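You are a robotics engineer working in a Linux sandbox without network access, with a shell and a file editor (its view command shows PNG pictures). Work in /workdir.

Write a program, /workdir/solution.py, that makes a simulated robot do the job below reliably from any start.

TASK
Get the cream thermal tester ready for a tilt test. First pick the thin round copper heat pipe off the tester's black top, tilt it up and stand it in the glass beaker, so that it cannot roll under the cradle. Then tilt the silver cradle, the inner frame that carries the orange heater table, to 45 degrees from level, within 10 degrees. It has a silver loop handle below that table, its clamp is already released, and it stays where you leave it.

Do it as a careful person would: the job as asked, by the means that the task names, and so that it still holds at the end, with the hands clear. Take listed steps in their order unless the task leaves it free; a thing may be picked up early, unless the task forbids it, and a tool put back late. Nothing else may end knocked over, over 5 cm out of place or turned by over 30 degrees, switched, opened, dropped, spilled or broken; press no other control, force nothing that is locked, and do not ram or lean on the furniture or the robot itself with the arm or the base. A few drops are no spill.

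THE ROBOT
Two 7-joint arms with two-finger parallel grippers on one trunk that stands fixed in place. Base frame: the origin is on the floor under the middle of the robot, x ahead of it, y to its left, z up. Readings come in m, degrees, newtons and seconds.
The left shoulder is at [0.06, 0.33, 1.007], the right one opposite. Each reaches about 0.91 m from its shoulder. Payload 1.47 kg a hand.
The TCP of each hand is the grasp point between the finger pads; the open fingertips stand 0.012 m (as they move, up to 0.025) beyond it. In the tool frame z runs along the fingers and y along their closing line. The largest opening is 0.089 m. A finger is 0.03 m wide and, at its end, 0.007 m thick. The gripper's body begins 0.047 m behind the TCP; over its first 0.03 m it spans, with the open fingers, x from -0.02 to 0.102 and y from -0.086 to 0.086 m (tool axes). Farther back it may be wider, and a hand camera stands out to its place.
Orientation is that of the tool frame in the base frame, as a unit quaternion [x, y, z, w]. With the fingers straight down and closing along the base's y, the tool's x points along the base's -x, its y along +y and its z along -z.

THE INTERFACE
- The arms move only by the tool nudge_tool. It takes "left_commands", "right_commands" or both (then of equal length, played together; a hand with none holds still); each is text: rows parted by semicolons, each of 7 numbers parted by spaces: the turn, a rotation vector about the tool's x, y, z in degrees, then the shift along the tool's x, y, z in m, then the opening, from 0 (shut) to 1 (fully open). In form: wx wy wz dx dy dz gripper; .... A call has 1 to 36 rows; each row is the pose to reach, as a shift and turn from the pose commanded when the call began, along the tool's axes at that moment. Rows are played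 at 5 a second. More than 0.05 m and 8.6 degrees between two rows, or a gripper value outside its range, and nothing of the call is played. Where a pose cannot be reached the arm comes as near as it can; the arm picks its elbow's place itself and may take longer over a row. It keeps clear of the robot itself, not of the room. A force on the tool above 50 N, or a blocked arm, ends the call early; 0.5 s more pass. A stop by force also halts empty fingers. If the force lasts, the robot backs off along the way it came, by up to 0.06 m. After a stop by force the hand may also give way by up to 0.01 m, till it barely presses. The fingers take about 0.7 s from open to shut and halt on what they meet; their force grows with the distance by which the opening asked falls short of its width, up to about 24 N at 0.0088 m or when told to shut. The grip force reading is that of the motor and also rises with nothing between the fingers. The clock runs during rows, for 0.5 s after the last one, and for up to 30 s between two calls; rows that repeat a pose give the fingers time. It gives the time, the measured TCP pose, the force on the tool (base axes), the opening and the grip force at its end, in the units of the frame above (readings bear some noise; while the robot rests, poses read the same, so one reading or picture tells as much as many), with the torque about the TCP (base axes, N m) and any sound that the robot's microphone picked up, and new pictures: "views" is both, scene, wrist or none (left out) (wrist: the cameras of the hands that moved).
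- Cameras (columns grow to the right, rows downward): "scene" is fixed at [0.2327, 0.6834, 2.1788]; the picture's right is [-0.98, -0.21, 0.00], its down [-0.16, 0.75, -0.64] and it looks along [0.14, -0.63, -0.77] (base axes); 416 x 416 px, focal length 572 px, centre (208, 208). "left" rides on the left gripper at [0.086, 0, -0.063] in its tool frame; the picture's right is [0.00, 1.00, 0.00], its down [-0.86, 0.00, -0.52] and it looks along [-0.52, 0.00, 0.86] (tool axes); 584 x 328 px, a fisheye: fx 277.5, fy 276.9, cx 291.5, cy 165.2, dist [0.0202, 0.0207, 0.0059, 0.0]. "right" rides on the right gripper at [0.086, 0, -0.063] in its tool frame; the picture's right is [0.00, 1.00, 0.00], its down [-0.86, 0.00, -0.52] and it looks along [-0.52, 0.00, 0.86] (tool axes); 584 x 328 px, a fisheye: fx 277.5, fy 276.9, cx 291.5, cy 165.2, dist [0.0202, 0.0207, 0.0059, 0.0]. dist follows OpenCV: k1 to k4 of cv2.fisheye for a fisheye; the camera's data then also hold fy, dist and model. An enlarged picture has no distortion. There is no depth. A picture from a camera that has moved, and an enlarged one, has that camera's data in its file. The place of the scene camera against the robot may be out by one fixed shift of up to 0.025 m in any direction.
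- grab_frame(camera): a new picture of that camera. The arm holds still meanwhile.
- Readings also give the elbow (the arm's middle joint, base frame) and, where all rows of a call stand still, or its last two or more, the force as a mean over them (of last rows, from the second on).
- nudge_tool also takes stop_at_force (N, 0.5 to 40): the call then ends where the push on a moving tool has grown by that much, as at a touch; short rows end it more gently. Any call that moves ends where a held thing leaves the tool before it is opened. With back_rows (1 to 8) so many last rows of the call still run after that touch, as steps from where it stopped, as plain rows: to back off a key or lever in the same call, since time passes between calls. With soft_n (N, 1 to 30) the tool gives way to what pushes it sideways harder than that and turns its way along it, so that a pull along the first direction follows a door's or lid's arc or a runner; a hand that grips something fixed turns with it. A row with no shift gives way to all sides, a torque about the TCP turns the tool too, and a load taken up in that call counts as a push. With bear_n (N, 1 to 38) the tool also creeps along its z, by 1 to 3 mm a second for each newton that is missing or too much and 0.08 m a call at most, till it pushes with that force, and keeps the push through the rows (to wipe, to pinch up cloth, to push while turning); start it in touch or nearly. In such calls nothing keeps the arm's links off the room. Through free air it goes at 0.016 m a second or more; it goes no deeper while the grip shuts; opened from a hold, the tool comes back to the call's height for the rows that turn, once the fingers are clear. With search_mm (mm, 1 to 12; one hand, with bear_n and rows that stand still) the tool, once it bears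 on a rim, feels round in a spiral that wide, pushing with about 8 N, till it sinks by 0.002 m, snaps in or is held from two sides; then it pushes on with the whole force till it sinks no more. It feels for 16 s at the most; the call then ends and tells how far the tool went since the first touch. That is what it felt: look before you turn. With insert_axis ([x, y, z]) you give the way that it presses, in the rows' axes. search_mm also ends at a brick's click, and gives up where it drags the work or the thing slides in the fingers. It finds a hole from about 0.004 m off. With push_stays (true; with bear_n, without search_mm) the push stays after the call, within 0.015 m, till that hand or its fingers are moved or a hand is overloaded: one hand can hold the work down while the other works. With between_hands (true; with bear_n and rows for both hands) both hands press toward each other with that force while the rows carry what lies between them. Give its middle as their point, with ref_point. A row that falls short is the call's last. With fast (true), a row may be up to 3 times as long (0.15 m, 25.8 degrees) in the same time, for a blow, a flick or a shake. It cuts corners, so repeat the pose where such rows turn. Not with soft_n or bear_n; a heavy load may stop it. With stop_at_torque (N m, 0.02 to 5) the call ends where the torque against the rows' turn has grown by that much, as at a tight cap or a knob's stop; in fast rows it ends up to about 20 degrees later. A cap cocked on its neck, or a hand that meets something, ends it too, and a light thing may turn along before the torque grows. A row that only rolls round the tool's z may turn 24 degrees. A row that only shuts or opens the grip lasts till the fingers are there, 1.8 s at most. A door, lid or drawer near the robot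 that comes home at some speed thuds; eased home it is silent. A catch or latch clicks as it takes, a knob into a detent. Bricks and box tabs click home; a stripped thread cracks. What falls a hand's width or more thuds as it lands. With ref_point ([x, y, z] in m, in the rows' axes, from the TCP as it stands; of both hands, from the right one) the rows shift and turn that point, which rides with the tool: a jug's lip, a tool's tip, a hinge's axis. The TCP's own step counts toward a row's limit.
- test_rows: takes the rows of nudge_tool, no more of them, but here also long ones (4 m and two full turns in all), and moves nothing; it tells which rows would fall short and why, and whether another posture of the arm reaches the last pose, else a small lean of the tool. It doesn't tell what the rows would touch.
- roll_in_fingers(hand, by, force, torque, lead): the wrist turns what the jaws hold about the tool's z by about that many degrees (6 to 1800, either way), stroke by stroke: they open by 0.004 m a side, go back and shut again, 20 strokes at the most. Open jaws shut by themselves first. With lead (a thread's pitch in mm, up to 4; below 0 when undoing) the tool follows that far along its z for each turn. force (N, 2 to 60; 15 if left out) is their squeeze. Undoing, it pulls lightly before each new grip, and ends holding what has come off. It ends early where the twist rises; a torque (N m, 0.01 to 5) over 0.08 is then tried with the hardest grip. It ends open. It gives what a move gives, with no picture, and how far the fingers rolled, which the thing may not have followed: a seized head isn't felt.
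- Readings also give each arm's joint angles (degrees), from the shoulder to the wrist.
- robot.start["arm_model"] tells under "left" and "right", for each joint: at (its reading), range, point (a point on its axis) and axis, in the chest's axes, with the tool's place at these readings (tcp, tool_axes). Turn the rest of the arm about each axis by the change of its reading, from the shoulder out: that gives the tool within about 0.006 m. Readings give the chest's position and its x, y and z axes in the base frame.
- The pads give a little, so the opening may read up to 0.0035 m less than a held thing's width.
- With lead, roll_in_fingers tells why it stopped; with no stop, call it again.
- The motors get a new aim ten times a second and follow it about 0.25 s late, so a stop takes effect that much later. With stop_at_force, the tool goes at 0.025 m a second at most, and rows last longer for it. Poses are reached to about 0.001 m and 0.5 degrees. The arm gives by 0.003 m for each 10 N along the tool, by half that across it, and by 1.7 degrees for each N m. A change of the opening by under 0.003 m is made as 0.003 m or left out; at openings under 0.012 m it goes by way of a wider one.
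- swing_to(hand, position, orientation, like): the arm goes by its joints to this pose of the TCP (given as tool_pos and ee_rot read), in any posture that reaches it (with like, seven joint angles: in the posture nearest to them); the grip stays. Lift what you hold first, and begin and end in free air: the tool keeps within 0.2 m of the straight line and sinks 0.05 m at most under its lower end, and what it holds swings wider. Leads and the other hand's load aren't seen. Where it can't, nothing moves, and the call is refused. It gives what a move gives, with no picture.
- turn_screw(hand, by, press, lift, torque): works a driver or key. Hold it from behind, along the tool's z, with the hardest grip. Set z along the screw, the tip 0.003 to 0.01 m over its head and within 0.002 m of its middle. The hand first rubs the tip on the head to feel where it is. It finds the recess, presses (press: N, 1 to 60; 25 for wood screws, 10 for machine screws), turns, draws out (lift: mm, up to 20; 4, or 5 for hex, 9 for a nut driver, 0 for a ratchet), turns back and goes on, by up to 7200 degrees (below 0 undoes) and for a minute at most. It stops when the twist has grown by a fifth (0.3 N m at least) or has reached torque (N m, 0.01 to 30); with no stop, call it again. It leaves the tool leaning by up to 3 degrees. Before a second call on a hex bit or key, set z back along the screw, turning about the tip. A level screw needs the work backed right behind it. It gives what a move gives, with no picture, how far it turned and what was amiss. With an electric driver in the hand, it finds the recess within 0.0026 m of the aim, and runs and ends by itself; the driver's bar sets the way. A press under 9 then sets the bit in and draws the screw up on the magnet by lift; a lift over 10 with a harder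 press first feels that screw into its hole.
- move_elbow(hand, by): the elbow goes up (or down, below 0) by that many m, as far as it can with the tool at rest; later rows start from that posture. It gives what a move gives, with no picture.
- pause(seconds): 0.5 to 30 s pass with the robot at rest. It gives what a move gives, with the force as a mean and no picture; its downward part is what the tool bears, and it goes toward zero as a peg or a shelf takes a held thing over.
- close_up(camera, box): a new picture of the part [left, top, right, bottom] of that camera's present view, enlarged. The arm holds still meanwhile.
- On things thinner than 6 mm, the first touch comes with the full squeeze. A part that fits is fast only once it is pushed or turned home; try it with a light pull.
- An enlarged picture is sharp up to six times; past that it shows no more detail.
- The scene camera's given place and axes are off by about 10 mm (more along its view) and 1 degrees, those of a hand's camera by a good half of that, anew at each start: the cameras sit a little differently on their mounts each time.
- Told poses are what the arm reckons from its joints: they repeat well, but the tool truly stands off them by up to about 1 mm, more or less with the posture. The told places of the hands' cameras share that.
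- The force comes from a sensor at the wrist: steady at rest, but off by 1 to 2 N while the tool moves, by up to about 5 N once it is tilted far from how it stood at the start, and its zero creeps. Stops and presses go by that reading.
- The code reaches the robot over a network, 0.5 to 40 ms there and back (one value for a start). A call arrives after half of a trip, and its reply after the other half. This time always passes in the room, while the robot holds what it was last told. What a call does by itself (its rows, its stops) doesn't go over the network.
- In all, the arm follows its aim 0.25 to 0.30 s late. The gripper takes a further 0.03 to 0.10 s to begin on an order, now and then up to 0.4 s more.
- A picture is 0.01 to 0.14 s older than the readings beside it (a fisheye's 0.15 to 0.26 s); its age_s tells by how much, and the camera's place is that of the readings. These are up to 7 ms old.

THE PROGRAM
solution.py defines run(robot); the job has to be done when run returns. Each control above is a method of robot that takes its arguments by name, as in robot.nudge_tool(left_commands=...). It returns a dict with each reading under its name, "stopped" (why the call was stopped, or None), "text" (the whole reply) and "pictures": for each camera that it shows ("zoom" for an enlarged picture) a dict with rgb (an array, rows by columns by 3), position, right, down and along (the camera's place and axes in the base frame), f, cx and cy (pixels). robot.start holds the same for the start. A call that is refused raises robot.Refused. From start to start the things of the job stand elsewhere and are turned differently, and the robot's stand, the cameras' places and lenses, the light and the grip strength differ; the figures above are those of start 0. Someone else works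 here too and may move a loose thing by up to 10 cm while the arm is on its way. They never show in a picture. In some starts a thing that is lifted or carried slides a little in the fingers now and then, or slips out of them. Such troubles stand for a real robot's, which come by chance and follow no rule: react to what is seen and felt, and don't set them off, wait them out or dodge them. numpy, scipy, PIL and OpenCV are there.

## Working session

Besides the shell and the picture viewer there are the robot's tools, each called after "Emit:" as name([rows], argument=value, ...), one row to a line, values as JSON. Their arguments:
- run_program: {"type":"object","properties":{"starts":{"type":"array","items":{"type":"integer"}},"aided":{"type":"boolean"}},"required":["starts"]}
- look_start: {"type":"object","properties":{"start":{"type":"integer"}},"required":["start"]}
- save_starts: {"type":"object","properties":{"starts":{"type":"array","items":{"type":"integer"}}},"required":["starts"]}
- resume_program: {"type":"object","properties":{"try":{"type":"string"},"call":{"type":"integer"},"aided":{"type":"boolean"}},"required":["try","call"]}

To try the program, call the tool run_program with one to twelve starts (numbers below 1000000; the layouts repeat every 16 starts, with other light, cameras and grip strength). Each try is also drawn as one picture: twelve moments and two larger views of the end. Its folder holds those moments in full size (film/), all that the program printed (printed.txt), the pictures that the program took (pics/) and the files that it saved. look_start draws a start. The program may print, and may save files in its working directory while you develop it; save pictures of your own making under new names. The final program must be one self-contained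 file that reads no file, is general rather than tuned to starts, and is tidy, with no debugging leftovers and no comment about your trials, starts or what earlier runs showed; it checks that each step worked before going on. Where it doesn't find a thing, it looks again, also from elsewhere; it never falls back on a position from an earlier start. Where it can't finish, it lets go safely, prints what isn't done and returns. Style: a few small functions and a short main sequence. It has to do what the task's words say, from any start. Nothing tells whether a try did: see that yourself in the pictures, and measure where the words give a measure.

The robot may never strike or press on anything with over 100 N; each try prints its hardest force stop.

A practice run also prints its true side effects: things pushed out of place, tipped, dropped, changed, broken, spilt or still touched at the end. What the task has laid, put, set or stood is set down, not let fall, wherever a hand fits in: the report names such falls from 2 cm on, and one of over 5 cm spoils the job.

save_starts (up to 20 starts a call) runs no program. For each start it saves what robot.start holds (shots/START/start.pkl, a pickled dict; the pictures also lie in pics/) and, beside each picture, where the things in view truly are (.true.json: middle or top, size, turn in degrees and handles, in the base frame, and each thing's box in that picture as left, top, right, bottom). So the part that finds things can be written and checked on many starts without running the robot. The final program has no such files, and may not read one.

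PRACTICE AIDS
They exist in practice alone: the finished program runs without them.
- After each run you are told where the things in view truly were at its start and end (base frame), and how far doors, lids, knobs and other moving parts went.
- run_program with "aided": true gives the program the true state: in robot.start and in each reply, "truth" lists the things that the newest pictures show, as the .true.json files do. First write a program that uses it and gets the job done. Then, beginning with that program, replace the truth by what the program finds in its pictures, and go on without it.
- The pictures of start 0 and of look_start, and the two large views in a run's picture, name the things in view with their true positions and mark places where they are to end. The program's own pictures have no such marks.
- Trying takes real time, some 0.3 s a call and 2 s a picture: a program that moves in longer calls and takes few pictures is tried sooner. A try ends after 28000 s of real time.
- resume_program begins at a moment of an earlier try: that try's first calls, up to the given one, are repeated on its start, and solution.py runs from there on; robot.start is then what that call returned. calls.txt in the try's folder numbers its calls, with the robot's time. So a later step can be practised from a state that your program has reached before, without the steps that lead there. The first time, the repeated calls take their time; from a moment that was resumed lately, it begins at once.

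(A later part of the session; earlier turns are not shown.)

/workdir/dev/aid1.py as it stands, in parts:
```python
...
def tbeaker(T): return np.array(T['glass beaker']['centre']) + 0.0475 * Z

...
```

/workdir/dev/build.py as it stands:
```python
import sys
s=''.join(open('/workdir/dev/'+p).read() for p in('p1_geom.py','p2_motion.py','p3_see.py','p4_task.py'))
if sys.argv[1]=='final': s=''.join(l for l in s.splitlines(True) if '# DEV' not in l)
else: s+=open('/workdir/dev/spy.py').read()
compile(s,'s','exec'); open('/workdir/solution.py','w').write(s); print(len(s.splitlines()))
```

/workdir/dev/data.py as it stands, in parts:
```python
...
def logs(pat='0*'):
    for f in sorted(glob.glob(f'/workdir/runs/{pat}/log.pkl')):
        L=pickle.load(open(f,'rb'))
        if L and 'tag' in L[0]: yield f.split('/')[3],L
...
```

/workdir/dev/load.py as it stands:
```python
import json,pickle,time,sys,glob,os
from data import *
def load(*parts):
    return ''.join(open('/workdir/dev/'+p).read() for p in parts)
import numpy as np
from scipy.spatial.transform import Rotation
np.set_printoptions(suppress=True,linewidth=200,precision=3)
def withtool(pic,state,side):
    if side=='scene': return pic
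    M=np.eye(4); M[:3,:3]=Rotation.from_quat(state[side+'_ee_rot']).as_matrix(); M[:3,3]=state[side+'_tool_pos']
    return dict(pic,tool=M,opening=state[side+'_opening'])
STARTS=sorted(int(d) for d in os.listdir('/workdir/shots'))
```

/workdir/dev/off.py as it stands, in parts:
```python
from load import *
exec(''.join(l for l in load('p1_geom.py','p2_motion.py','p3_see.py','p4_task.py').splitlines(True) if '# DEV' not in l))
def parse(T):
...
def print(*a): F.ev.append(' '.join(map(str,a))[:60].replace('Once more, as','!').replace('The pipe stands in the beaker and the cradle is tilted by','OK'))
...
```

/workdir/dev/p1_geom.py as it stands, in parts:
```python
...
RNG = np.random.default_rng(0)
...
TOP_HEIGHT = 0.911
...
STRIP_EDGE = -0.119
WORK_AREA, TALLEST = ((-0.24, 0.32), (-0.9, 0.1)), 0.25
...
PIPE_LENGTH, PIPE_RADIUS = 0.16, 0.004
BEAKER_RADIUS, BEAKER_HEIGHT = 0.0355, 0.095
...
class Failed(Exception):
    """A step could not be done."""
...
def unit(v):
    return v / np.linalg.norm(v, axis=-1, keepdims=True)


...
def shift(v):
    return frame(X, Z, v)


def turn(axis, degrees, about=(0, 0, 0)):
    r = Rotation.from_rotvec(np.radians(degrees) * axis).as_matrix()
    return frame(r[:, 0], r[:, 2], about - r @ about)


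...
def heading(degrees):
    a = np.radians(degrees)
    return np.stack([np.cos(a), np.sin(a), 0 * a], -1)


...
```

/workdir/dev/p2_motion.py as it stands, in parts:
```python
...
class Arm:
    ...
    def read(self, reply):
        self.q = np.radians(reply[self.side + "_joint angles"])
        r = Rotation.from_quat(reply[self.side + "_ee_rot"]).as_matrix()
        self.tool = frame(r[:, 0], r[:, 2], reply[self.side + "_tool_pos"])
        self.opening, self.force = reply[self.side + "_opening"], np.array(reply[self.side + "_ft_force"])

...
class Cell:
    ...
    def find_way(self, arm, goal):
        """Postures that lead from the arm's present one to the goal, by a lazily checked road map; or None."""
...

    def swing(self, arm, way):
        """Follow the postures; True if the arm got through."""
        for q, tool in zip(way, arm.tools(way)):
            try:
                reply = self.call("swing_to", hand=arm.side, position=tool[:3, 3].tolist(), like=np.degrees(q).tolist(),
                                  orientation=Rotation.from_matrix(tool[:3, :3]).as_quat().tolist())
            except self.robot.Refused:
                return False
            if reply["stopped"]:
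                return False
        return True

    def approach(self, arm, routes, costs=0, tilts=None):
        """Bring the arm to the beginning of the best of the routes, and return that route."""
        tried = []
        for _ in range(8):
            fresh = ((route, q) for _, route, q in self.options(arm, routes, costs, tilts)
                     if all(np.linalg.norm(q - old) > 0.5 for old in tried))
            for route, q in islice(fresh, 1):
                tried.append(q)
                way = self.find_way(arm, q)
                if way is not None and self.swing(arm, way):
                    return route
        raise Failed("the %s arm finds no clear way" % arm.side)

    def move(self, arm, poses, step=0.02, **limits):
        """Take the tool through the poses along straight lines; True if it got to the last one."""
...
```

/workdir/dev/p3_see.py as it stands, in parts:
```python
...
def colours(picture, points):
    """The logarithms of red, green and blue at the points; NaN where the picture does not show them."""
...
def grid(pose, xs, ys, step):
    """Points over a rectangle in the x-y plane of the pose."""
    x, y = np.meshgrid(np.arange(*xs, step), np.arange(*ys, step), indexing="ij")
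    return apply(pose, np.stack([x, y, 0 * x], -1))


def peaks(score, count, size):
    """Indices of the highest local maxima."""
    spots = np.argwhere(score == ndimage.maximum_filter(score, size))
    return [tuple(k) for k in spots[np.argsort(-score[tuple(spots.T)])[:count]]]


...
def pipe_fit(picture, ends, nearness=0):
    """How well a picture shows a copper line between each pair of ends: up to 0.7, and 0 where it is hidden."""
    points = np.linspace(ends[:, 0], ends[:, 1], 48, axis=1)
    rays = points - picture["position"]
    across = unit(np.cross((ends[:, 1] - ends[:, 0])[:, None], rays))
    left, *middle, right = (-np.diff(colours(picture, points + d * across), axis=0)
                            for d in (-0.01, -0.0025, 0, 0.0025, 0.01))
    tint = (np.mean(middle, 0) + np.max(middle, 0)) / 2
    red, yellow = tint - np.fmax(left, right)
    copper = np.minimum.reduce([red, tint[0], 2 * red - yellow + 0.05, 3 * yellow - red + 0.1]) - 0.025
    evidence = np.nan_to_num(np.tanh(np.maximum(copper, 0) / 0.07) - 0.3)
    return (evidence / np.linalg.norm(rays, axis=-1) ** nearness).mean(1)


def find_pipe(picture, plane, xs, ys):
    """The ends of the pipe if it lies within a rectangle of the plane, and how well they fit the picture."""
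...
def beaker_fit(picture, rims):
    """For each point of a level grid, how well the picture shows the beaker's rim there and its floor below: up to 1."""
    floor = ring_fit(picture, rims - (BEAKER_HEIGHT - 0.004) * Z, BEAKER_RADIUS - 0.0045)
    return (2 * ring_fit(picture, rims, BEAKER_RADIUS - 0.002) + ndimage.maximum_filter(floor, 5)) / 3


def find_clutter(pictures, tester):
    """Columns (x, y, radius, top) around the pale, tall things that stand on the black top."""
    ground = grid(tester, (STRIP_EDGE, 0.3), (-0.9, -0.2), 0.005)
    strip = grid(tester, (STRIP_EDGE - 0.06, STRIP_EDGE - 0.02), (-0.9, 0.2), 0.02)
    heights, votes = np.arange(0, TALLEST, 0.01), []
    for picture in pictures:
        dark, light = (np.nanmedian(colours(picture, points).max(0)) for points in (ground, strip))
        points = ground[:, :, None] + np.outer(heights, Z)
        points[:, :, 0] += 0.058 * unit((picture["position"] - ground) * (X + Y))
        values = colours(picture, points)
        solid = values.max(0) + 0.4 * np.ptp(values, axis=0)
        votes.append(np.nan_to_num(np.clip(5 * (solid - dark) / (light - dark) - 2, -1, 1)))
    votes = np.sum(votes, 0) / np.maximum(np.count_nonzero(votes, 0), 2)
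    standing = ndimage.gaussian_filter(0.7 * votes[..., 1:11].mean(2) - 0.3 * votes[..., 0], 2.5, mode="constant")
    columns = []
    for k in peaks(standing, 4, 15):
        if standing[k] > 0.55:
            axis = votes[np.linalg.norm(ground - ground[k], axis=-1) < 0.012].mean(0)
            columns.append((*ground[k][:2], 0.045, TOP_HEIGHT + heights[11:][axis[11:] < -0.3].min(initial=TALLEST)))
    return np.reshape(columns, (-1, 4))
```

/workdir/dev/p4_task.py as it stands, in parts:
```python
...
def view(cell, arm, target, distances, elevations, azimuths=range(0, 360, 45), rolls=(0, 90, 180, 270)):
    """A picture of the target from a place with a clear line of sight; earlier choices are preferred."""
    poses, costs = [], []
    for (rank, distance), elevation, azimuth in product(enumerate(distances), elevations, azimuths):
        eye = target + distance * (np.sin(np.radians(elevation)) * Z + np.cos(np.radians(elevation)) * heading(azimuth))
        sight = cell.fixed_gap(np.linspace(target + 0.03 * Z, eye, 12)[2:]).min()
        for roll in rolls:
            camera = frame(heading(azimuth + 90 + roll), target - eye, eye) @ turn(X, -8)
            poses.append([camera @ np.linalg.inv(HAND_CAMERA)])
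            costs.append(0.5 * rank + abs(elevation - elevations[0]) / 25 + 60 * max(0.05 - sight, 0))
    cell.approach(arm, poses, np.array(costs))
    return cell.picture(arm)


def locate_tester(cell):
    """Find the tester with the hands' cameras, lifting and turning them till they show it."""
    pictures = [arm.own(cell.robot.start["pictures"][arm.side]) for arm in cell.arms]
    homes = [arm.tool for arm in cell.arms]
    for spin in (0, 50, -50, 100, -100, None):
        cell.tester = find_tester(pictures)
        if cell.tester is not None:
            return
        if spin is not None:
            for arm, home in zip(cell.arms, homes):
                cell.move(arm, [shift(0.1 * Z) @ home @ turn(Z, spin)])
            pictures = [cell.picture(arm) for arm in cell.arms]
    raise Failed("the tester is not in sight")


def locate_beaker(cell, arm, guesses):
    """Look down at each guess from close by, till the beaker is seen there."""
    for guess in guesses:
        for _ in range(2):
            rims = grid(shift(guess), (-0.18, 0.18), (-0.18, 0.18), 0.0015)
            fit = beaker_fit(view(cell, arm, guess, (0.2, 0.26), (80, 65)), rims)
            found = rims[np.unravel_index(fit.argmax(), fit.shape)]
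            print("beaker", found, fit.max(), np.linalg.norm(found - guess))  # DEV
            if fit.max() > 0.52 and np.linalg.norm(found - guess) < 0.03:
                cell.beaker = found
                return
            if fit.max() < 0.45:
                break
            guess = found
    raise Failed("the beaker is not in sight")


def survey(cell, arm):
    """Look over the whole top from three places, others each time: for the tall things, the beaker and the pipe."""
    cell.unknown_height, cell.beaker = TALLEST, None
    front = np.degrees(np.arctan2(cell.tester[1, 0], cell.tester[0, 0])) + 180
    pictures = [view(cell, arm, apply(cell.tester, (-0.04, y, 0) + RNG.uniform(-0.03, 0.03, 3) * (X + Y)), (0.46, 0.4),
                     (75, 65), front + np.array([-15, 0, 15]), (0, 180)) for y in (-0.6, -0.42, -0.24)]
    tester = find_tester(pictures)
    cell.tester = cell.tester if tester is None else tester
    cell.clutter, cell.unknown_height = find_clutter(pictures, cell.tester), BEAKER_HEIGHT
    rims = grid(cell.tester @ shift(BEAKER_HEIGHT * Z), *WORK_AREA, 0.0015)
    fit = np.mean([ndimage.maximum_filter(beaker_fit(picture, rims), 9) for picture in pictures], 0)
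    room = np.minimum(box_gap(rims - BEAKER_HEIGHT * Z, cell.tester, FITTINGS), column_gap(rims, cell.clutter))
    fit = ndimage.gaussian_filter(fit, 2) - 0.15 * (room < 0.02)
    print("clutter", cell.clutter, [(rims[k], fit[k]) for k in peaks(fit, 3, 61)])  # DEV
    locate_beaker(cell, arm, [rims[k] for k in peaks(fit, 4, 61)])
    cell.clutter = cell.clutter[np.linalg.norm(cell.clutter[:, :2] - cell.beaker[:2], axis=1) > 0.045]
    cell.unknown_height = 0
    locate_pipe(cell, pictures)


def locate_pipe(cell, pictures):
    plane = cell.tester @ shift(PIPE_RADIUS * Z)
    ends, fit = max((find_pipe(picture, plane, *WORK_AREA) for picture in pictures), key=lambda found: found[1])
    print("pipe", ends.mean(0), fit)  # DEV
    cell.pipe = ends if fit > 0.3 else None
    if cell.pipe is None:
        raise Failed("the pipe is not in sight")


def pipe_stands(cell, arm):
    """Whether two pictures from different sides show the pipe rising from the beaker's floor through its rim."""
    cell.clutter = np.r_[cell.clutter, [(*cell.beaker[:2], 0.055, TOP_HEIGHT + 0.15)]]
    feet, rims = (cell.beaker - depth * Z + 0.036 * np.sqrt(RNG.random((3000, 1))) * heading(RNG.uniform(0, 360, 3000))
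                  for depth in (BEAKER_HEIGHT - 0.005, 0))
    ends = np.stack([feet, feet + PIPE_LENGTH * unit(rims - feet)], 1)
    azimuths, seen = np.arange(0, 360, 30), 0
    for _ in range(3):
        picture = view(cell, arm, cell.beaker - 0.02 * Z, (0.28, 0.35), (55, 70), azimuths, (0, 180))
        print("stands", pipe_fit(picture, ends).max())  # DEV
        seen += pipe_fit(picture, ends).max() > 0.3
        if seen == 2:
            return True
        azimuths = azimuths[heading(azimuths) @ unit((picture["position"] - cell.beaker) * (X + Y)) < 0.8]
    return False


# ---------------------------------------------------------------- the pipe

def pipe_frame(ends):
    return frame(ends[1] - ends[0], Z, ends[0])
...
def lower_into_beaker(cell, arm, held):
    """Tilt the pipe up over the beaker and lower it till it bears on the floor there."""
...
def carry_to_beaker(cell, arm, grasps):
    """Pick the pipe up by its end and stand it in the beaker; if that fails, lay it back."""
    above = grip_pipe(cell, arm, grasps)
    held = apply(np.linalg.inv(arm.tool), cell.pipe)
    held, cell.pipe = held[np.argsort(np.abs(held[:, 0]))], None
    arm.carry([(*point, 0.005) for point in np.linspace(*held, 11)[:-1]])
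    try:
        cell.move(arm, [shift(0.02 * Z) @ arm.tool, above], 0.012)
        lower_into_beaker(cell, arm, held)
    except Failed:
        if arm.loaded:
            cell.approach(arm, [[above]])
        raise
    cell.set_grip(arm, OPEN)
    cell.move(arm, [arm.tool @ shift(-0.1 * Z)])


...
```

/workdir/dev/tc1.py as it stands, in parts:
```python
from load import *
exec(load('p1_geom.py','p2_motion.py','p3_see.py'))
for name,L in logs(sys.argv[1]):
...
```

```bash
cd /workdir/dev; cp p2_motion.py old/p2_v17.py; cp p3_see.py old/p3_v17.py; cp p4_task.py old/p4_v17.py; python3 - <<'E'
import re
def sub(f,a,b):
    s=open(f).read(); assert s.count(a)==1,(f,a,s.count(a)); open(f,'w').write(s.replace(a,b))
sub('p3_see.py','''    red, yellow = tint - np.fmax(left, right)
    copper = np.minimum.reduce([red, tint[0], 2 * red - yellow + 0.05, 3 * yellow - red + 0.1]) - 0.025
    evidence = np.nan_to_num(np.tanh(np.maximum(copper, 0) / 0.07) - 0.3)
''','''    red, yellow = (tint - [left, right]).swapaxes(0, 1)
    copper = np.minimum(np.min([red, 2 * red - yellow + 0.05, 3 * yellow - red + 0.1], 0), tint[0]) - 0.025
    sides = np.tanh(np.maximum(copper, 0) / 0.07)
    evidence = np.nan_to_num(0.65 * np.fmin(*sides) + 0.35 * np.fmax(*sides) - 0.3)
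''')
s=open('p3_see.py').read(); i=s.index('def find_clutter')
s=s[:i]+'''def find_clutter(pictures, tester):
    """Columns (x, y, radius, top) around the pale, tall things that stand on the black top."""
    ground = grid(tester, (STRIP_EDGE, 0.3), (-0.9, -0.2), 0.005)
    strip = grid(tester, (STRIP_EDGE - 0.06, STRIP_EDGE - 0.02), (-0.9, 0.2), 0.02)
    votes = []
    for picture in pictures:
        dark, light = (np.nanmedian(colours(picture, points).max(0)) for points in (ground, strip))
        points = ground[:, :, None] + np.outer(np.linspace(0, 0.1, 11), Z)
        points[:, :, 0] += 0.058 * unit((picture["position"] - ground) * (X + Y))
        values = colours(picture, points)
        solid = values.max(0) + 0.4 * np.ptp(values, axis=0)
        votes.append(np.nan_to_num(np.clip(5 * (solid - dark) / (light - dark) - 2, -1, 1)))
    votes = np.sum(votes, 0) / np.maximum(np.count_nonzero(votes, 0), 2)
    standing = ndimage.gaussian_filter(0.7 * votes[..., 1:].mean(2) - 0.3 * votes[..., 0], 2.5, mode="constant")
    columns = [(*ground[k][:2], 0.045, TOP_HEIGHT + TALLEST) for k in peaks(standing, 4, 15) if standing[k] > 0.55]
    return np.reshape(columns, (-1, 4))


'''
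open('p3_see.py','w').write(s)
sub('p4_task.py','target - eye, eye) @ turn(X, -8)\n','target - eye, eye) @ turn(X, -8) @ turn(Y, 20 * arm.loaded)\n')
s=open('p4_task.py').read(); i=s.index('def locate_beaker'); j=s.index('def survey')
s=s[:i]+'''def locate_beaker(cell, arm, guesses):
    """Look down at each guess from close by, and from further sides where that leaves a doubt, till the beaker is seen."""
    for guess in guesses:
        rims, azimuths, fits = grid(shift(guess), (-0.16, 0.16), (-0.16, 0.16), 0.0015), np.arange(0, 360, 45), []
        for elevations, needed in ((80, 65), 0.52), ((65, 55), 0.42), ((60, 70), 0.37):
            picture = view(cell, arm, guess, (0.2, 0.26), elevations, azimuths)
            fits.append(ndimage.maximum_filter(beaker_fit(picture, rims), 3))
            fit = ndimage.gaussian_filter(np.mean(fits, 0), 0.7)
            found = rims[peaks(fit, 1, 3)[0]]
            print("beaker", found, fit.max(), np.linalg.norm(found - guess))  # DEV
            if fit.max() > needed and (len(fits) > 1 or np.linalg.norm(found - guess) < 0.02):
                cell.beaker = found
                return
            azimuths = azimuths[heading(azimuths) @ side_of(picture, guess) < 0.6]
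    raise Failed("the beaker is not in sight")


'''+s[j:]
i=s.index('def locate_pipe'); j=s.index('# ---------------------------------------------------------------- the pipe')
s=s[:i]+'''def locate_pipe(cell, pictures):
    """Find the lying pipe; a faint sighting counts only where another one agrees with it."""
    found = [find_pipe(picture, cell.tester @ shift(PIPE_RADIUS * Z), *WORK_AREA) for picture in pictures]
    known = [ends for ends, _ in found] + ([] if cell.pipe is None else [cell.pipe])
    fits = [fit + 0.15 * (sum(cdist(ends, other).min(1).max() < 0.03 for other in known) > 1) for ends, fit in found]
    print("pipe", known[np.argmax(fits)].mean(0), np.array(fits))  # DEV
    cell.pipe = known[np.argmax(fits)] if max(fits) > 0.32 else None
    if cell.pipe is None:
        raise Failed("the pipe is not in sight")


def pipe_stands(cell, arm):
    """Whether two pictures from different sides show one pipe that rises from the beaker's floor through its rim."""
    cell.clutter = np.r_[cell.clutter, [(*cell.beaker[:2], 0.055, TOP_HEIGHT + 0.15)]]
    feet, rims = (cell.beaker - depth * Z + 0.04 * RNG.random((12000, 1)) ** 0.4 * heading(RNG.uniform(0, 360, 12000))
                  for depth in (BEAKER_HEIGHT - 0.005, 0))
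    ends = np.stack([feet, feet + PIPE_LENGTH * unit(rims - feet)], 1)
    azimuths, fits = np.arange(0, 360, 20), []
    for _ in range(3):
        picture = view(cell, arm, cell.beaker - 0.02 * Z, (0.28, 0.35), (55, 70), azimuths, (0, 180))
        fits.append(pipe_fit(picture, ends))
        print("stands", fits[-1].max(), np.sort(fits, 0)[-2:][0].max())  # DEV
        if len(fits) > 1 and np.sort(fits, 0)[-2].max() > 0.25:
            return True
        azimuths = azimuths[heading(azimuths) @ side_of(picture, cell.beaker) < 0.7]
    return False


'''+s[j:]
s=s.replace('''def locate_tester(cell):''','''def side_of(picture, target):
    """The level direction from the target to the camera."""
    return unit((picture["position"] - target) * (X + Y))


def locate_tester(cell):''')
open('p4_task.py','w').write(s)
sub('p4_task.py','''    try:
        cell.move(arm, [shift(0.02 * Z) @ arm.tool, above], 0.012)
        lower_into_beaker(cell, arm, held)
    except Failed:
        if arm.loaded:
            cell.approach(arm, [[above]])
        raise
''','''    cell.move(arm, [shift(0.02 * Z) @ arm.tool, above], 0.012)
    lifted = arm.q
    try:
        lower_into_beaker(cell, arm, held)
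    except Failed:
        if arm.loaded:
            cell.swing(arm, lifted)
        raise
''')
sub('p2_motion.py','''    def swing(self, arm, way):
        """Follow the postures; True if the arm got through."""
        for q''','''    def swing(self, arm, goal):
        """Take the arm to a posture by a clear way; True if it got there."""
        way = self.find_way(arm, goal)
        if way is None:
            return False
        for q''')
sub('p2_motion.py','''                way = self.find_way(arm, q)
                if way is not None and self.swing(arm, way):
''','''                if self.swing(arm, q):
''')
E
cat > ts1.py <<'E'
from load import *
exec(load('p1_geom.py','p2_motion.py','p3_see.py'))
import time
for name,L in logs('01[4-7]*'):
    ks=[k for k,e in enumerate(L) if e['tag']=='pipe_stands']; groups=[]
    for k in ks:
        if groups and groups[-1][-1]==k-1: groups[-1].append(k)
        else: groups.append([k])
    out=[]
    for g in groups[-3:]:
        T=L[g[-1]]['truth']; B=tbeaker(T)+RNG.normal(size=3)*0.003*(X+Y); t0=time.time()
        feet, rims = (B - depth * Z + 0.04 * RNG.random((12000, 1)) ** 0.4 * heading(RNG.uniform(0, 360, 12000)) for depth in (BEAKER_HEIGHT - 0.005, 0))
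        ends = np.stack([feet, feet + PIPE_LENGTH * unit(rims - feet)], 1)
        fits=[pipe_fit(withtool(L[k]['pic'],L[k]['state'],L[k]['cam']),ends) for k in g]
        out.append('z%.3f %s %.2f'%(T['round heat pipe']['centre'][2],np.max(fits,1).round(2),np.sort(fits,0)[-2].max()))
    print(name[-2:],*out,round(time.time()-t0,1))
E
OMP_NUM_THREADS=1 python3 ts1.py
```

```text
48 z0.986 [0.7 0.7] 0.40 1.2
49 z0.914 [-0.21 -0.18 -0.24] -0.24 z0.914 [-0.2  -0.17 -0.24] -0.23 z0.986 [0.7 0.7] 0.52 1.3
50 z0.984 [0.7 0.7] 0.63 1.5
63 z0.984 [0.7 0.7] 0.65 1.1
51 z0.915 [-0.2  -0.29 -0.25] -0.29 z0.984 [0.7 0.7] 0.63 1.2
52 z0.984 [0.7 0.7] 0.42 1.2
53 z0.916 [-0.2  -0.16  0.  ] -0.23 z0.916 [-0.17 -0.21 -0.2 ] -0.21 z0.986 [0.69 0.7 ] 0.63 1.1
54 z0.984 [0.7 0.7] 0.63 1.0
55 z0.986 [0.7 0.7] 0.63 1.0
56 z0.985 [0.69 0.68] 0.50 1.3
57 z0.984 [0.7 0.7] 0.61 1.3
58 z1.011 [ 0.7  -0.03  0.7 ] 0.19 1.9
59 z0.004 [-0.24 -0.21 -0.23] -0.27 z0.004 [-0.25 -0.24 -0.22] -0.26 z0.004 [-0.24 -0.21 -0.22] -0.26 1.7
60 z0.916 [0.07 0.04 0.06] -0.08 z0.916 [-0.02  0.04  0.15] -0.14 z0.916 [-0.07  0.02 -0.03] -0.16 1.9
61 z0.987 [0.69 0.7 ] 0.38 1.4
62 z0.986 [0.68 0.7 ] 0.60 1.3
```

```bash
cd /workdir/dev; sed -i 's/\[-2\].max() > 0.25:/[-2].max() > 0.27:/' p4_task.py; python3 build.py dev; export OMP_NUM_THREADS=1; (timeout 500 python3 off.py 0 0 1 2 3 4 5 6 7 > o1.txt 2>&1 & timeout 500 python3 off.py 0 8 9 10 11 12 13 14 15 > o2.txt 2>&1; wait); cat o1.txt o2.txt | cut -c1-200
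```

```text
920
0 [-0.02 -0.26 -0.13 -0.39] 25 carry OK 46 11
1 [-0.03 -0.37 -0.06 -0.53] 24 slide 0.10 carry OK 46 18
2 [ 0.18 -0.27  0.02 -0.29] 40 slide 0.05 slide 0.03 carry OK 46 22
3 [-0.06 -0.22 -0.15 -0.35] 24 carry OK 46 12
4 [-0.2  -0.07 -0.1  -0.19] 27 slide 0.15 carry OK 46 17
5 [-0.19 -0.48 -0.03 -0.5 ] 30 carry OK 46 12
6 [-0.14 -0.27 -0.02 -0.38] 27 carry OK 46 13
7 [-0.19 -0.21 -0.14 -0.06] 24 carry OK 46 13
8 [-0.04 -0.26  0.12 -0.23] 26 carry OK 46 24
9 [-0.13 -0.14 -0.18 -0.3 ] 28 carry OK 45 12
10 [ 0.   -0.26 -0.15 -0.2 ] 27 slide 0.09 carry OK 46 17
11 [-0.16 -0.21 -0.15 -0.05] 30 slide 0.05 carry OK 46 16
12 [-0.08 -0.45 -0.22 -0.54] 25 carry OK 46 12
13 [-0.2  -0.21 -0.06 -0.28] 21 carry OK 46 13
14 [-0.08 -0.21 -0.22 -0.27] 25 carry OK 46 13
15 [-0.19 -0.04 -0.11 -0.18] 31 slide 0.20 carry OK 46 18
```

Emit:
run_program(starts=[59,53,41,37,38,60,58,51,75,69], aided=true)

```text
start 59: the program ran to its end; ended at 186 s after 104 calls; force stops 0; side effects: none; picture: runs/018_start59/film.png
truly, at the start (base frame, m): round heat pipe middle [0.519, 0.027, 0.916], turned 87.0 degrees; glass beaker middle [0.493, -0.139, 0.959], turned 100.0 degrees; tester tilting cradle middle [0.667, 0.171, 1.227], turned to -0.0 degrees (shut 0.0, open 90.0); thermal tester emergency stop middle [0.51, -0.245, 0.934], slid to 0.0 (shut 0.0, open 0.008); thermal tester start button middle [0.51, 0.3, 0.913], slid to -0.0 (shut 0.0, open 0.004); thermal tester stop button middle [0.51, 0.18, 0.913], slid to -0.0 (shut 0.0, open 0.004); tester cold plate ram middle [0.668, 0.161, 1.346], slid to 0.0 (shut 0.0, open 0.093); lid middle [0.715, -0.305, 1.016], turned -145.0 degrees
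truly, at the end (base frame, m): round heat pipe middle [0.495, -0.154, 0.985], turned 104.0 degrees; glass beaker middle [0.493, -0.139, 0.959], turned 100.0 degrees; tester tilting cradle middle [0.63, 0.171, 1.247], turned to 46.3 degrees (shut 0.0, open 90.0); tester cold plate ram middle [0.716, 0.161, 1.328], slid to 0.0004 (shut 0.0, open 0.093); tester tilt clamp middle [0.683, 0.352, 1.335], turned to 90.0 degrees (shut 0.0, open 90.0); thermal tester stop button middle [0.51, 0.18, 0.913], slid to -0.0 (shut 0.0, open 0.004)
truly, parts that move: tester tilting cradle turns from 0 (shut) to 90 (open) degrees: -0 at the start, -0 to 46.3 on the way, 46.3 at the end; thermal tester emergency stop slides from 0 (shut) to 8 (open) mm: 0 at the start, 0 to 0 on the way, 0 at the end; thermal tester start button slides from 0 (shut) to 4 (open) mm: -0 at the start, -0 to -0 on the way, -0 at the end; thermal tester stop button slides from 0 (shut) to 4 (open) mm: -0 at the start, -0 to -0 on the way, -0 at the end; tester cold plate ram slides from 0 (shut) to 93 (open) mm: 0 at the start, 0 to 0.4 on the way, 0.4 at the end; alcohol spray bottle trigger turns from 0 (shut) to 20 (open) degrees: -0 at the start, -0 to -0 on the way, -0 at the end; tester tilt clamp turns from 0 (shut) to 90 (open) degrees: 90 at the start, 90 to 90 on the way, 90 at the end
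Once more, as the pipe left the fingers
The pipe stands in the beaker and the cradle is tilted by 46 degrees.

start 53: the program ran to its end; ended at 155 s after 85 calls; force stops 0; side effects: none; picture: runs/018_start53/film.png
truly, at the start (base frame, m): round heat pipe middle [0.513, -0.331, 0.916], turned -7.0 degrees; glass beaker middle [0.467, -0.108, 0.959], turned -123.0 degrees; tester tilting cradle middle [0.617, 0.171, 1.227], turned to -0.0 degrees (shut 0.0, open 90.0); thermal tester emergency stop middle [0.46, -0.245, 0.934], slid to 0.0 (shut 0.0, open 0.008); thermal tester start button middle [0.46, 0.3, 0.913], slid to -0.0 (shut 0.0, open 0.004); tester cold plate ram middle [0.618, 0.161, 1.346], slid to 0.0 (shut 0.0, open 0.093); thermal tester stop button middle [0.46, 0.18, 0.913], slid to -0.0 (shut 0.0, open 0.004); lid middle [0.665, -0.305, 1.016], turned -145.0 degrees; alcohol spray bottle trigger middle [0.727, -0.267, 1.115], turned to -0.0 degrees (shut 0.0, open 20.0); grease tub middle [0.665, -0.305, 0.966], turned -145.0 degrees
truly, at the end (base frame, m): round heat pipe middle [0.465, -0.093, 0.986], turned -78.0 degrees; glass beaker middle [0.467, -0.106, 0.959], turned -124.0 degrees; tester tilting cradle middle [0.581, 0.171, 1.246], turned to 44.8 degrees (shut 0.0, open 90.0); tester cold plate ram middle [0.665, 0.161, 1.33], slid to 0.0004 (shut 0.0, open 0.093); tester tilt clamp middle [0.633, 0.352, 1.335], turned to 90.0 degrees (shut 0.0, open 90.0); thermal tester stop button middle [0.46, 0.18, 0.913], slid to -0.0 (shut 0.0, open 0.004); thermal tester start button middle [0.46, 0.3, 0.913], slid to -0.0 (shut 0.0, open 0.004)
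truly, parts that move: tester tilting cradle turns from 0 (shut) to 90 (open) degrees: -0 at the start, -0 to 44.8 on the way, 44.8 at the end; thermal tester emergency stop slides from 0 (shut) to 8 (open) mm: 0 at the start, 0 to 0 on the way, 0 at the end; thermal tester start button slides from 0 (shut) to 4 (open) mm: -0 at the start, -0 to -0 on the way, -0 at the end; tester cold plate ram slides from 0 (shut) to 93 (open) mm: 0 at the start, 0 to 0.4 on the way, 0.4 at the end; thermal tester stop button slides from 0 (shut) to 4 (open) mm: -0 at the start, -0 to -0 on the way, -0 at the end; alcohol spray bottle trigger turns from 0 (shut) to 20 (open) degrees: -0 at the start, -0 to -0 on the way, -0 at the end; tester tilt clamp turns from 0 (shut) to 90 (open) degrees: 90 at the start, 90 to 90 on the way, 90 at the end
Once more, as the pipe left the fingers
The pipe stands in the beaker and the cradle is tilted by 45 degrees.

start 41: the program ran to its end; ended at 252 s after 133 calls; force stops 0; side effects: none; picture: runs/018_start41/film.png
truly, at the start (base frame, m): round heat pipe middle [0.468, -0.111, 0.916], turned -108.0 degrees; glass beaker middle [0.673, -0.151, 0.957], turned 53.0 degrees; tester tilting cradle middle [0.617, 0.121, 1.227], turned to -0.0 degrees (shut 0.0, open 90.0); thermal tester emergency stop middle [0.46, -0.295, 0.934], slid to 0.0 (shut 0.0, open 0.008); thermal tester start button middle [0.46, 0.25, 0.913], slid to -0.0 (shut 0.0, open 0.004); tester cold plate ram middle [0.618, 0.111, 1.346], slid to 0.0 (shut 0.0, open 0.093); thermal tester stop button middle [0.46, 0.13, 0.913], slid to -0.0 (shut 0.0, open 0.004); lid middle [0.665, -0.355, 1.016], turned -145.0 degrees; alcohol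 spray bottle trigger middle [0.727, -0.317, 1.115], turned to -0.0 degrees (shut 0.0, open 20.0); grease tub middle [0.665, -0.355, 0.966], turned -145.0 degrees
truly, at the end (base frame, m): round heat pipe middle [0.476, -0.041, 0.916], turned -109.0 degrees; glass beaker middle [0.673, -0.151, 0.957], turned 53.0 degrees; tester tilting cradle middle [0.617, 0.121, 1.227], turned to -0.0 degrees (shut 0.0, open 90.0); alcohol spray bottle trigger middle [0.727, -0.317, 1.115], turned to -0.0 degrees (shut 0.0, open 20.0); lid middle [0.665, -0.355, 1.016], turned -145.0 degrees; alcohol spray bottle middle [0.715, -0.285, 1.035], turned 110.0 degrees; grease tub middle [0.665, -0.355, 0.966], turned -145.0 degrees; thermal tester emergency stop middle [0.46, -0.295, 0.934], slid to 0.0 (shut 0.0, open 0.008); tester cold plate ram middle [0.618, 0.111, 1.346], slid to 0.0 (shut 0.0, open 0.093)
truly, parts that move: tester tilting cradle turns from 0 (shut) to 90 (open) degrees: -0 at the start, -0 to -0 on the way, -0 at the end; thermal tester emergency stop slides from 0 (shut) to 8 (open) mm: 0 at the start, 0 to 0 on the way, 0 at the end; thermal tester start button slides from 0 (shut) to 4 (open) mm: -0 at the start, -0 to -0 on the way, -0 at the end; tester cold plate ram slides from 0 (shut) to 93 (open) mm: 0 at the start, 0 to 0 on the way, 0 at the end; thermal tester stop button slides from 0 (shut) to 4 (open) mm: -0 at the start, -0 to -0 on the way, -0 at the end; alcohol spray bottle trigger turns from 0 (shut) to 20 (open) degrees: -0 at the start, -0 to -0 on the way, -0 at the end
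Once more, as the pipe lies elsewhere now
Once more, as the pipe left the fingers
Once more, as the right arm finds no clear way
Once more, as the right arm finds no clear way
Once more, as the right arm finds no clear way
Once more, as the right arm finds no clear way
Once more, as the right arm finds no clear way
Once more, as the right arm finds no clear way
Once more, as the right arm finds no clear way
Once more, as the right arm finds no clear way
Once more, as the right arm finds no clear way
Once more, as the right arm finds no clear way
Once more, as the right arm finds no clear way
Once more, as the right arm finds no clear way
Not done: standing the pipe in the beaker and tilting the cradle (the pipe was not seen to stand in the beaker).

start 37: the program ran to its end; ended at 110 s after 61 calls; force stops 0; side effects: none; picture: runs/018_start37/film.png
truly, at the start (base frame, m): round heat pipe middle [0.513, -0.331, 0.916], turned -7.0 degrees; glass beaker middle [0.467, -0.108, 0.959], turned -123.0 degrees; tester tilting cradle middle [0.617, 0.171, 1.227], turned to -0.0 degrees (shut 0.0, open 90.0); tester cold plate ram middle [0.618, 0.161, 1.346], slid to 0.0 (shut 0.0, open 0.093); thermal tester start button middle [0.46, 0.3, 0.913], slid to -0.0 (shut 0.0, open 0.004); thermal tester emergency stop middle [0.46, -0.245, 0.934], slid to 0.0 (shut 0.0, open 0.008); thermal tester stop button middle [0.46, 0.18, 0.913], slid to -0.0 (shut 0.0, open 0.004); lid middle [0.665, -0.305, 1.016], turned -145.0 degrees; alcohol spray bottle trigger middle [0.727, -0.267, 1.115], turned to -0.0 degrees (shut 0.0, open 20.0); grease tub middle [0.665, -0.305, 0.966], turned -145.0 degrees
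truly, at the end (base frame, m): round heat pipe middle [0.467, -0.093, 0.986], turned -93.0 degrees; glass beaker middle [0.467, -0.106, 0.959], turned -123.0 degrees; tester tilting cradle middle [0.582, 0.171, 1.246], turned to 43.7 degrees (shut 0.0, open 90.0); tester cold plate ram middle [0.664, 0.161, 1.33], slid to 0.0004 (shut 0.0, open 0.093); tester tilt clamp middle [0.633, 0.352, 1.335], turned to 90.0 degrees (shut 0.0, open 90.0); thermal tester stop button middle [0.46, 0.18, 0.913], slid to -0.0 (shut 0.0, open 0.004); thermal tester start button middle [0.46, 0.3, 0.913], slid to -0.0 (shut 0.0, open 0.004)
truly, parts that move: tester tilting cradle turns from 0 (shut) to 90 (open) degrees: -0 at the start, -0 to 43.7 on the way, 43.7 at the end; tester cold plate ram slides from 0 (shut) to 93 (open) mm: 0 at the start, 0 to 0.4 on the way, 0.4 at the end; thermal tester start button slides from 0 (shut) to 4 (open) mm: -0 at the start, -0 to -0 on the way, -0 at the end; thermal tester emergency stop slides from 0 (shut) to 8 (open) mm: 0 at the start, 0 to 0 on the way, 0 at the end; thermal tester stop button slides from 0 (shut) to 4 (open) mm: -0 at the start, -0 to -0 on the way, -0 at the end; alcohol spray bottle trigger turns from 0 (shut) to 20 (open) degrees: -0 at the start, -0 to -0 on the way, -0 at the end; tester tilt clamp turns from 0 (shut) to 90 (open) degrees: 90 at the start, 90 to 90 on the way, 90 at the end
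The pipe stands in the beaker and the cradle is tilted by 45 degrees.

start 38: the program ran to its end; ended at 108 s after 62 calls; force stops 0; side effects: none; picture: runs/018_start38/film.png
truly, at the start (base frame, m): round heat pipe middle [0.592, -0.166, 0.915], turned -45.0 degrees; glass beaker middle [0.656, -0.529, 0.957], turned -147.0 degrees; tester tilting cradle middle [0.667, 0.171, 1.227], turned to -0.0 degrees (shut 0.0, open 90.0); tester cold plate ram middle [0.668, 0.161, 1.346], slid to 0.0 (shut 0.0, open 0.093); thermal tester start button middle [0.51, 0.3, 0.913], slid to -0.0 (shut 0.0, open 0.004); thermal tester emergency stop middle [0.51, -0.245, 0.934], slid to 0.0 (shut 0.0, open 0.008); thermal tester stop button middle [0.51, 0.18, 0.913], slid to -0.0 (shut 0.0, open 0.004); lid middle [0.715, -0.305, 1.016], turned -145.0 degrees
truly, at the end (base frame, m): round heat pipe middle [0.663, -0.543, 0.984], turned 123.0 degrees; glass beaker middle [0.657, -0.529, 0.957], turned -148.0 degrees; tester tilting cradle middle [0.63, 0.171, 1.247], turned to 46.4 degrees (shut 0.0, open 90.0); tester cold plate ram middle [0.717, 0.161, 1.328], slid to 0.0004 (shut 0.0, open 0.093); tester tilt clamp middle [0.683, 0.352, 1.335], turned to 90.0 degrees (shut 0.0, open 90.0); thermal tester stop button middle [0.51, 0.18, 0.913], slid to -0.0 (shut 0.0, open 0.004)
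truly, parts that move: tester tilting cradle turns from 0 (shut) to 90 (open) degrees: -0 at the start, -0 to 46.4 on the way, 46.4 at the end; tester cold plate ram slides from 0 (shut) to 93 (open) mm: 0 at the start, 0 to 0.4 on the way, 0.4 at the end; thermal tester start button slides from 0 (shut) to 4 (open) mm: -0 at the start, -0 to -0 on the way, -0 at the end; thermal tester emergency stop slides from 0 (shut) to 8 (open) mm: 0 at the start, 0 to 0 on the way, 0 at the end; thermal tester stop button slides from 0 (shut) to 4 (open) mm: -0 at the start, -0 to -0 on the way, -0 at the end; alcohol spray bottle trigger turns from 0 (shut) to 20 (open) degrees: -0 at the start, -0 to -0 on the way, -0 at the end; tester tilt clamp turns from 0 (shut) to 90 (open) degrees: 90 at the start, 90 to 90 on the way, 90 at the end
The pipe stands in the beaker and the cradle is tilted by 46 degrees.

start 60: the program ran to its end; ended at 109 s after 62 calls; force stops 0; side effects: none; picture: runs/018_start60/film.png
truly, at the start (base frame, m): round heat pipe middle [0.471, -0.285, 0.916], turned -148.0 degrees; glass beaker middle [0.558, -0.48, 0.957], turned 16.0 degrees; tester tilting cradle middle [0.617, 0.221, 1.227], turned to -0.0 degrees (shut 0.0, open 90.0); tester cold plate ram middle [0.618, 0.211, 1.346], slid to 0.0 (shut 0.0, open 0.093); thermal tester start button middle [0.46, 0.35, 0.913], slid to -0.0 (shut 0.0, open 0.004); thermal tester stop button middle [0.46, 0.23, 0.913], slid to -0.0 (shut 0.0, open 0.004); thermal tester emergency stop middle [0.46, -0.195, 0.934], slid to 0.0 (shut 0.0, open 0.008); lid middle [0.665, -0.255, 1.016], turned -145.0 degrees; alcohol spray bottle trigger middle [0.727, -0.217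, 1.115], turned to -0.0 degrees (shut 0.0, open 20.0); grease tub middle [0.665, -0.255, 0.966], turned -145.0 degrees
truly, at the end (base frame, m): round heat pipe middle [0.57, -0.491, 0.984], turned -50.0 degrees; glass beaker middle [0.558, -0.481, 0.957], turned 16.0 degrees; tester tilting cradle middle [0.581, 0.221, 1.247], turned to 45.9 degrees (shut 0.0, open 90.0); tester cold plate ram middle [0.666, 0.211, 1.329], slid to 0.0004 (shut 0.0, open 0.093); tester tilt clamp middle [0.633, 0.402, 1.335], turned to 90.0 degrees (shut 0.0, open 90.0); thermal tester stop button middle [0.46, 0.23, 0.913], slid to -0.0 (shut 0.0, open 0.004); thermal tester start button middle [0.46, 0.35, 0.913], slid to -0.0 (shut 0.0, open 0.004)
truly, parts that move: tester tilting cradle turns from 0 (shut) to 90 (open) degrees: -0 at the start, -0 to 45.9 on the way, 45.9 at the end; tester cold plate ram slides from 0 (shut) to 93 (open) mm: 0 at the start, 0 to 0.4 on the way, 0.4 at the end; thermal tester start button slides from 0 (shut) to 4 (open) mm: -0 at the start, -0 to -0 on the way, -0 at the end; thermal tester stop button slides from 0 (shut) to 4 (open) mm: -0 at the start, -0 to -0 on the way, -0 at the end; thermal tester emergency stop slides from 0 (shut) to 8 (open) mm: 0 at the start, 0 to 0 on the way, 0 at the end; alcohol spray bottle trigger turns from 0 (shut) to 20 (open) degrees: -0 at the start, -0 to -0 on the way, -0 at the end; tester tilt clamp turns from 0 (shut) to 90 (open) degrees: 90 at the start, 90 to 90 on the way, 90 at the end
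The pipe stands in the beaker and the cradle is tilted by 46 degrees.

start 58: the program ran to its end; ended at 156 s after 88 calls; force stops 0; side effects: none; picture: runs/018_start58/film.png
truly, at the start (base frame, m): round heat pipe middle [0.551, -0.067, 0.915], turned 159.0 degrees; glass beaker middle [0.511, -0.401, 0.959], turned -30.0 degrees; tester tilting cradle middle [0.617, 0.171, 1.227], turned to -0.0 degrees (shut 0.0, open 90.0); thermal tester emergency stop middle [0.46, -0.245, 0.934], slid to 0.0 (shut 0.0, open 0.008); thermal tester start button middle [0.46, 0.3, 0.913], slid to -0.0 (shut 0.0, open 0.004); tester cold plate ram middle [0.618, 0.161, 1.346], slid to 0.0 (shut 0.0, open 0.093); thermal tester stop button middle [0.46, 0.18, 0.913], slid to -0.0 (shut 0.0, open 0.004); lid middle [0.665, -0.305, 1.016], turned -145.0 degrees; alcohol spray bottle trigger middle [0.727, -0.267, 1.115], turned to -0.0 degrees (shut 0.0, open 20.0); grease tub middle [0.665, -0.305, 0.966], turned -145.0 degrees
truly, at the end (base frame, m): round heat pipe middle [0.524, -0.392, 0.985], turned 45.0 degrees; glass beaker middle [0.511, -0.402, 0.959], turned -30.0 degrees; tester tilting cradle middle [0.582, 0.171, 1.246], turned to 44.5 degrees (shut 0.0, open 90.0); tester cold plate ram middle [0.665, 0.161, 1.33], slid to 0.0004 (shut 0.0, open 0.093); tester tilt clamp middle [0.633, 0.352, 1.335], turned to 90.0 degrees (shut 0.0, open 90.0); thermal tester stop button middle [0.46, 0.18, 0.913], slid to -0.0 (shut 0.0, open 0.004); thermal tester start button middle [0.46, 0.3, 0.913], slid to -0.0 (shut 0.0, open 0.004)
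truly, parts that move: tester tilting cradle turns from 0 (shut) to 90 (open) degrees: -0 at the start, -0 to 44.5 on the way, 44.5 at the end; thermal tester emergency stop slides from 0 (shut) to 8 (open) mm: 0 at the start, 0 to 0 on the way, 0 at the end; thermal tester start button slides from 0 (shut) to 4 (open) mm: -0 at the start, -0 to -0 on the way, -0 at the end; tester cold plate ram slides from 0 (shut) to 93 (open) mm: 0 at the start, 0 to 0.4 on the way, 0.4 at the end; thermal tester stop button slides from 0 (shut) to 4 (open) mm: -0 at the start, -0 to -0 on the way, -0 at the end; alcohol spray bottle trigger turns from 0 (shut) to 20 (open) degrees: -0 at the start, -0 to -0 on the way, -0 at the end; tester tilt clamp turns from 0 (shut) to 90 (open) degrees: 90 at the start, 90 to 90 on the way, 90 at the end
Once more, as the pipe is not in sight
The pipe stands in the beaker and the cradle is tilted by 45 degrees.

start 51: the program ran to its end; ended at 109 s after 61 calls; force stops 0; side effects: none; picture: runs/018_start51/film.png
truly, at the start (base frame, m): round heat pipe middle [0.52, -0.072, 0.915], turned -125.0 degrees; glass beaker middle [0.569, -0.406, 0.957], turned 17.0 degrees; tester tilting cradle middle [0.617, 0.221, 1.227], turned to -0.0 degrees (shut 0.0, open 90.0); tester cold plate ram middle [0.618, 0.211, 1.346], slid to 0.0 (shut 0.0, open 0.093); thermal tester emergency stop middle [0.46, -0.195, 0.934], slid to 0.0 (shut 0.0, open 0.008); lid middle [0.665, -0.255, 1.016], turned -145.0 degrees; alcohol spray bottle trigger middle [0.727, -0.217, 1.115], turned to -0.0 degrees (shut 0.0, open 20.0); grease tub middle [0.665, -0.255, 0.966], turned -145.0 degrees
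truly, at the end (base frame, m): round heat pipe middle [0.582, -0.416, 0.985], turned -53.0 degrees; glass beaker middle [0.57, -0.406, 0.957], turned 17.0 degrees; tester tilting cradle middle [0.582, 0.221, 1.246], turned to 43.7 degrees (shut 0.0, open 90.0); tester cold plate ram middle [0.664, 0.211, 1.33], slid to 0.0004 (shut 0.0, open 0.093); tester tilt clamp middle [0.633, 0.402, 1.335], turned to 90.0 degrees (shut 0.0, open 90.0); thermal tester stop button middle [0.46, 0.23, 0.913], slid to -0.0 (shut 0.0, open 0.004)
truly, parts that move: tester tilting cradle turns from 0 (shut) to 90 (open) degrees: -0 at the start, -0 to 43.7 on the way, 43.7 at the end; tester cold plate ram slides from 0 (shut) to 93 (open) mm: 0 at the start, 0 to 0.4 on the way, 0.4 at the end; thermal tester emergency stop slides from 0 (shut) to 8 (open) mm: 0 at the start, 0 to 0 on the way, 0 at the end; alcohol spray bottle trigger turns from 0 (shut) to 20 (open) degrees: -0 at the start, -0 to -0 on the way, -0 at the end; thermal tester stop button slides from 0 (shut) to 4 (open) mm: -0 at the start, -0 to -0 on the way, -0 at the end; thermal tester start button slides from 0 (shut) to 4 (open) mm: -0 at the start, -0 to -0 on the way, -0 at the end; tester tilt clamp turns from 0 (shut) to 90 (open) degrees: 90 at the start, 90 to 90 on the way, 90 at the end
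The pipe stands in the beaker and the cradle is tilted by 46 degrees.

start 75: the program ran to its end; ended at 137 s after 73 calls; force stops 0; side effects: none; picture: runs/018_start75/film.png
truly, at the start (base frame, m): round heat pipe middle [0.519, 0.027, 0.916], turned 87.0 degrees; glass beaker middle [0.493, -0.139, 0.959], turned 100.0 degrees; tester tilting cradle middle [0.667, 0.171, 1.227], turned to -0.0 degrees (shut 0.0, open 90.0); thermal tester emergency stop middle [0.51, -0.245, 0.934], slid to 0.0 (shut 0.0, open 0.008); thermal tester start button middle [0.51, 0.3, 0.913], slid to -0.0 (shut 0.0, open 0.004); thermal tester stop button middle [0.51, 0.18, 0.913], slid to -0.0 (shut 0.0, open 0.004); tester cold plate ram middle [0.668, 0.161, 1.346], slid to 0.0 (shut 0.0, open 0.093); lid middle [0.715, -0.305, 1.016], turned -145.0 degrees
truly, at the end (base frame, m): round heat pipe middle [0.496, -0.153, 0.985], turned 101.0 degrees; glass beaker middle [0.493, -0.139, 0.959], turned 100.0 degrees; tester tilting cradle middle [0.63, 0.171, 1.248], turned to 46.6 degrees (shut 0.0, open 90.0); tester cold plate ram middle [0.717, 0.161, 1.328], slid to 0.0004 (shut 0.0, open 0.093); tester tilt clamp middle [0.683, 0.352, 1.335], turned to 90.0 degrees (shut 0.0, open 90.0); thermal tester stop button middle [0.51, 0.18, 0.913], slid to -0.0 (shut 0.0, open 0.004)
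truly, parts that move: tester tilting cradle turns from 0 (shut) to 90 (open) degrees: -0 at the start, -0 to 46.6 on the way, 46.6 at the end; thermal tester emergency stop slides from 0 (shut) to 8 (open) mm: 0 at the start, 0 to 0 on the way, 0 at the end; thermal tester start button slides from 0 (shut) to 4 (open) mm: -0 at the start, -0 to -0 on the way, -0 at the end; thermal tester stop button slides from 0 (shut) to 4 (open) mm: -0 at the start, -0 to -0 on the way, -0 at the end; tester cold plate ram slides from 0 (shut) to 93 (open) mm: 0 at the start, 0 to 0.4 on the way, 0.4 at the end; alcohol spray bottle trigger turns from 0 (shut) to 20 (open) degrees: -0 at the start, -0 to -0 on the way, -0 at the end; tester tilt clamp turns from 0 (shut) to 90 (open) degrees: 90 at the start, 90 to 90 on the way, 90 at the end
The pipe stands in the beaker and the cradle is tilted by 47 degrees.

start 69: the program ran to its end; ended at 101 s after 55 calls; force stops 0; side effects: none; picture: runs/018_start69/film.png
truly, at the start (base frame, m): round heat pipe middle [0.513, -0.331, 0.916], turned -7.0 degrees; glass beaker middle [0.467, -0.108, 0.959], turned -123.0 degrees; tester tilting cradle middle [0.617, 0.171, 1.227], turned to -0.0 degrees (shut 0.0, open 90.0); thermal tester emergency stop middle [0.46, -0.245, 0.934], slid to 0.0 (shut 0.0, open 0.008); thermal tester start button middle [0.46, 0.3, 0.913], slid to -0.0 (shut 0.0, open 0.004); tester cold plate ram middle [0.618, 0.161, 1.346], slid to 0.0 (shut 0.0, open 0.093); thermal tester stop button middle [0.46, 0.18, 0.913], slid to -0.0 (shut 0.0, open 0.004); lid middle [0.665, -0.305, 1.016], turned -145.0 degrees; alcohol spray bottle trigger middle [0.727, -0.267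, 1.115], turned to -0.0 degrees (shut 0.0, open 20.0); grease tub middle [0.665, -0.305, 0.966], turned -145.0 degrees
truly, at the end (base frame, m): round heat pipe middle [0.464, -0.094, 0.986], turned -75.0 degrees; glass beaker middle [0.467, -0.107, 0.959], turned -123.0 degrees; tester tilting cradle middle [0.581, 0.171, 1.246], turned to 44.8 degrees (shut 0.0, open 90.0); tester cold plate ram middle [0.665, 0.161, 1.33], slid to 0.0004 (shut 0.0, open 0.093); tester tilt clamp middle [0.633, 0.352, 1.335], turned to 90.0 degrees (shut 0.0, open 90.0); thermal tester stop button middle [0.46, 0.18, 0.913], slid to -0.0 (shut 0.0, open 0.004); thermal tester start button middle [0.46, 0.3, 0.913], slid to -0.0 (shut 0.0, open 0.004)
truly, parts that move: tester tilting cradle turns from 0 (shut) to 90 (open) degrees: -0 at the start, -0 to 44.8 on the way, 44.8 at the end; thermal tester emergency stop slides from 0 (shut) to 8 (open) mm: 0 at the start, 0 to 0 on the way, 0 at the end; thermal tester start button slides from 0 (shut) to 4 (open) mm: -0 at the start, -0 to -0 on the way, -0 at the end; tester cold plate ram slides from 0 (shut) to 93 (open) mm: 0 at the start, 0 to 0.4 on the way, 0.4 at the end; thermal tester stop button slides from 0 (shut) to 4 (open) mm: -0 at the start, -0 to -0 on the way, -0 at the end; alcohol spray bottle trigger turns from 0 (shut) to 20 (open) degrees: -0 at the start, -0 to -0 on the way, -0 at the end; tester tilt clamp turns from 0 (shut) to 90 (open) degrees: 90 at the start, 90 to 90 on the way, 90 at the end
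The pipe stands in the beaker and the cradle is tilted by 45 degrees.
```

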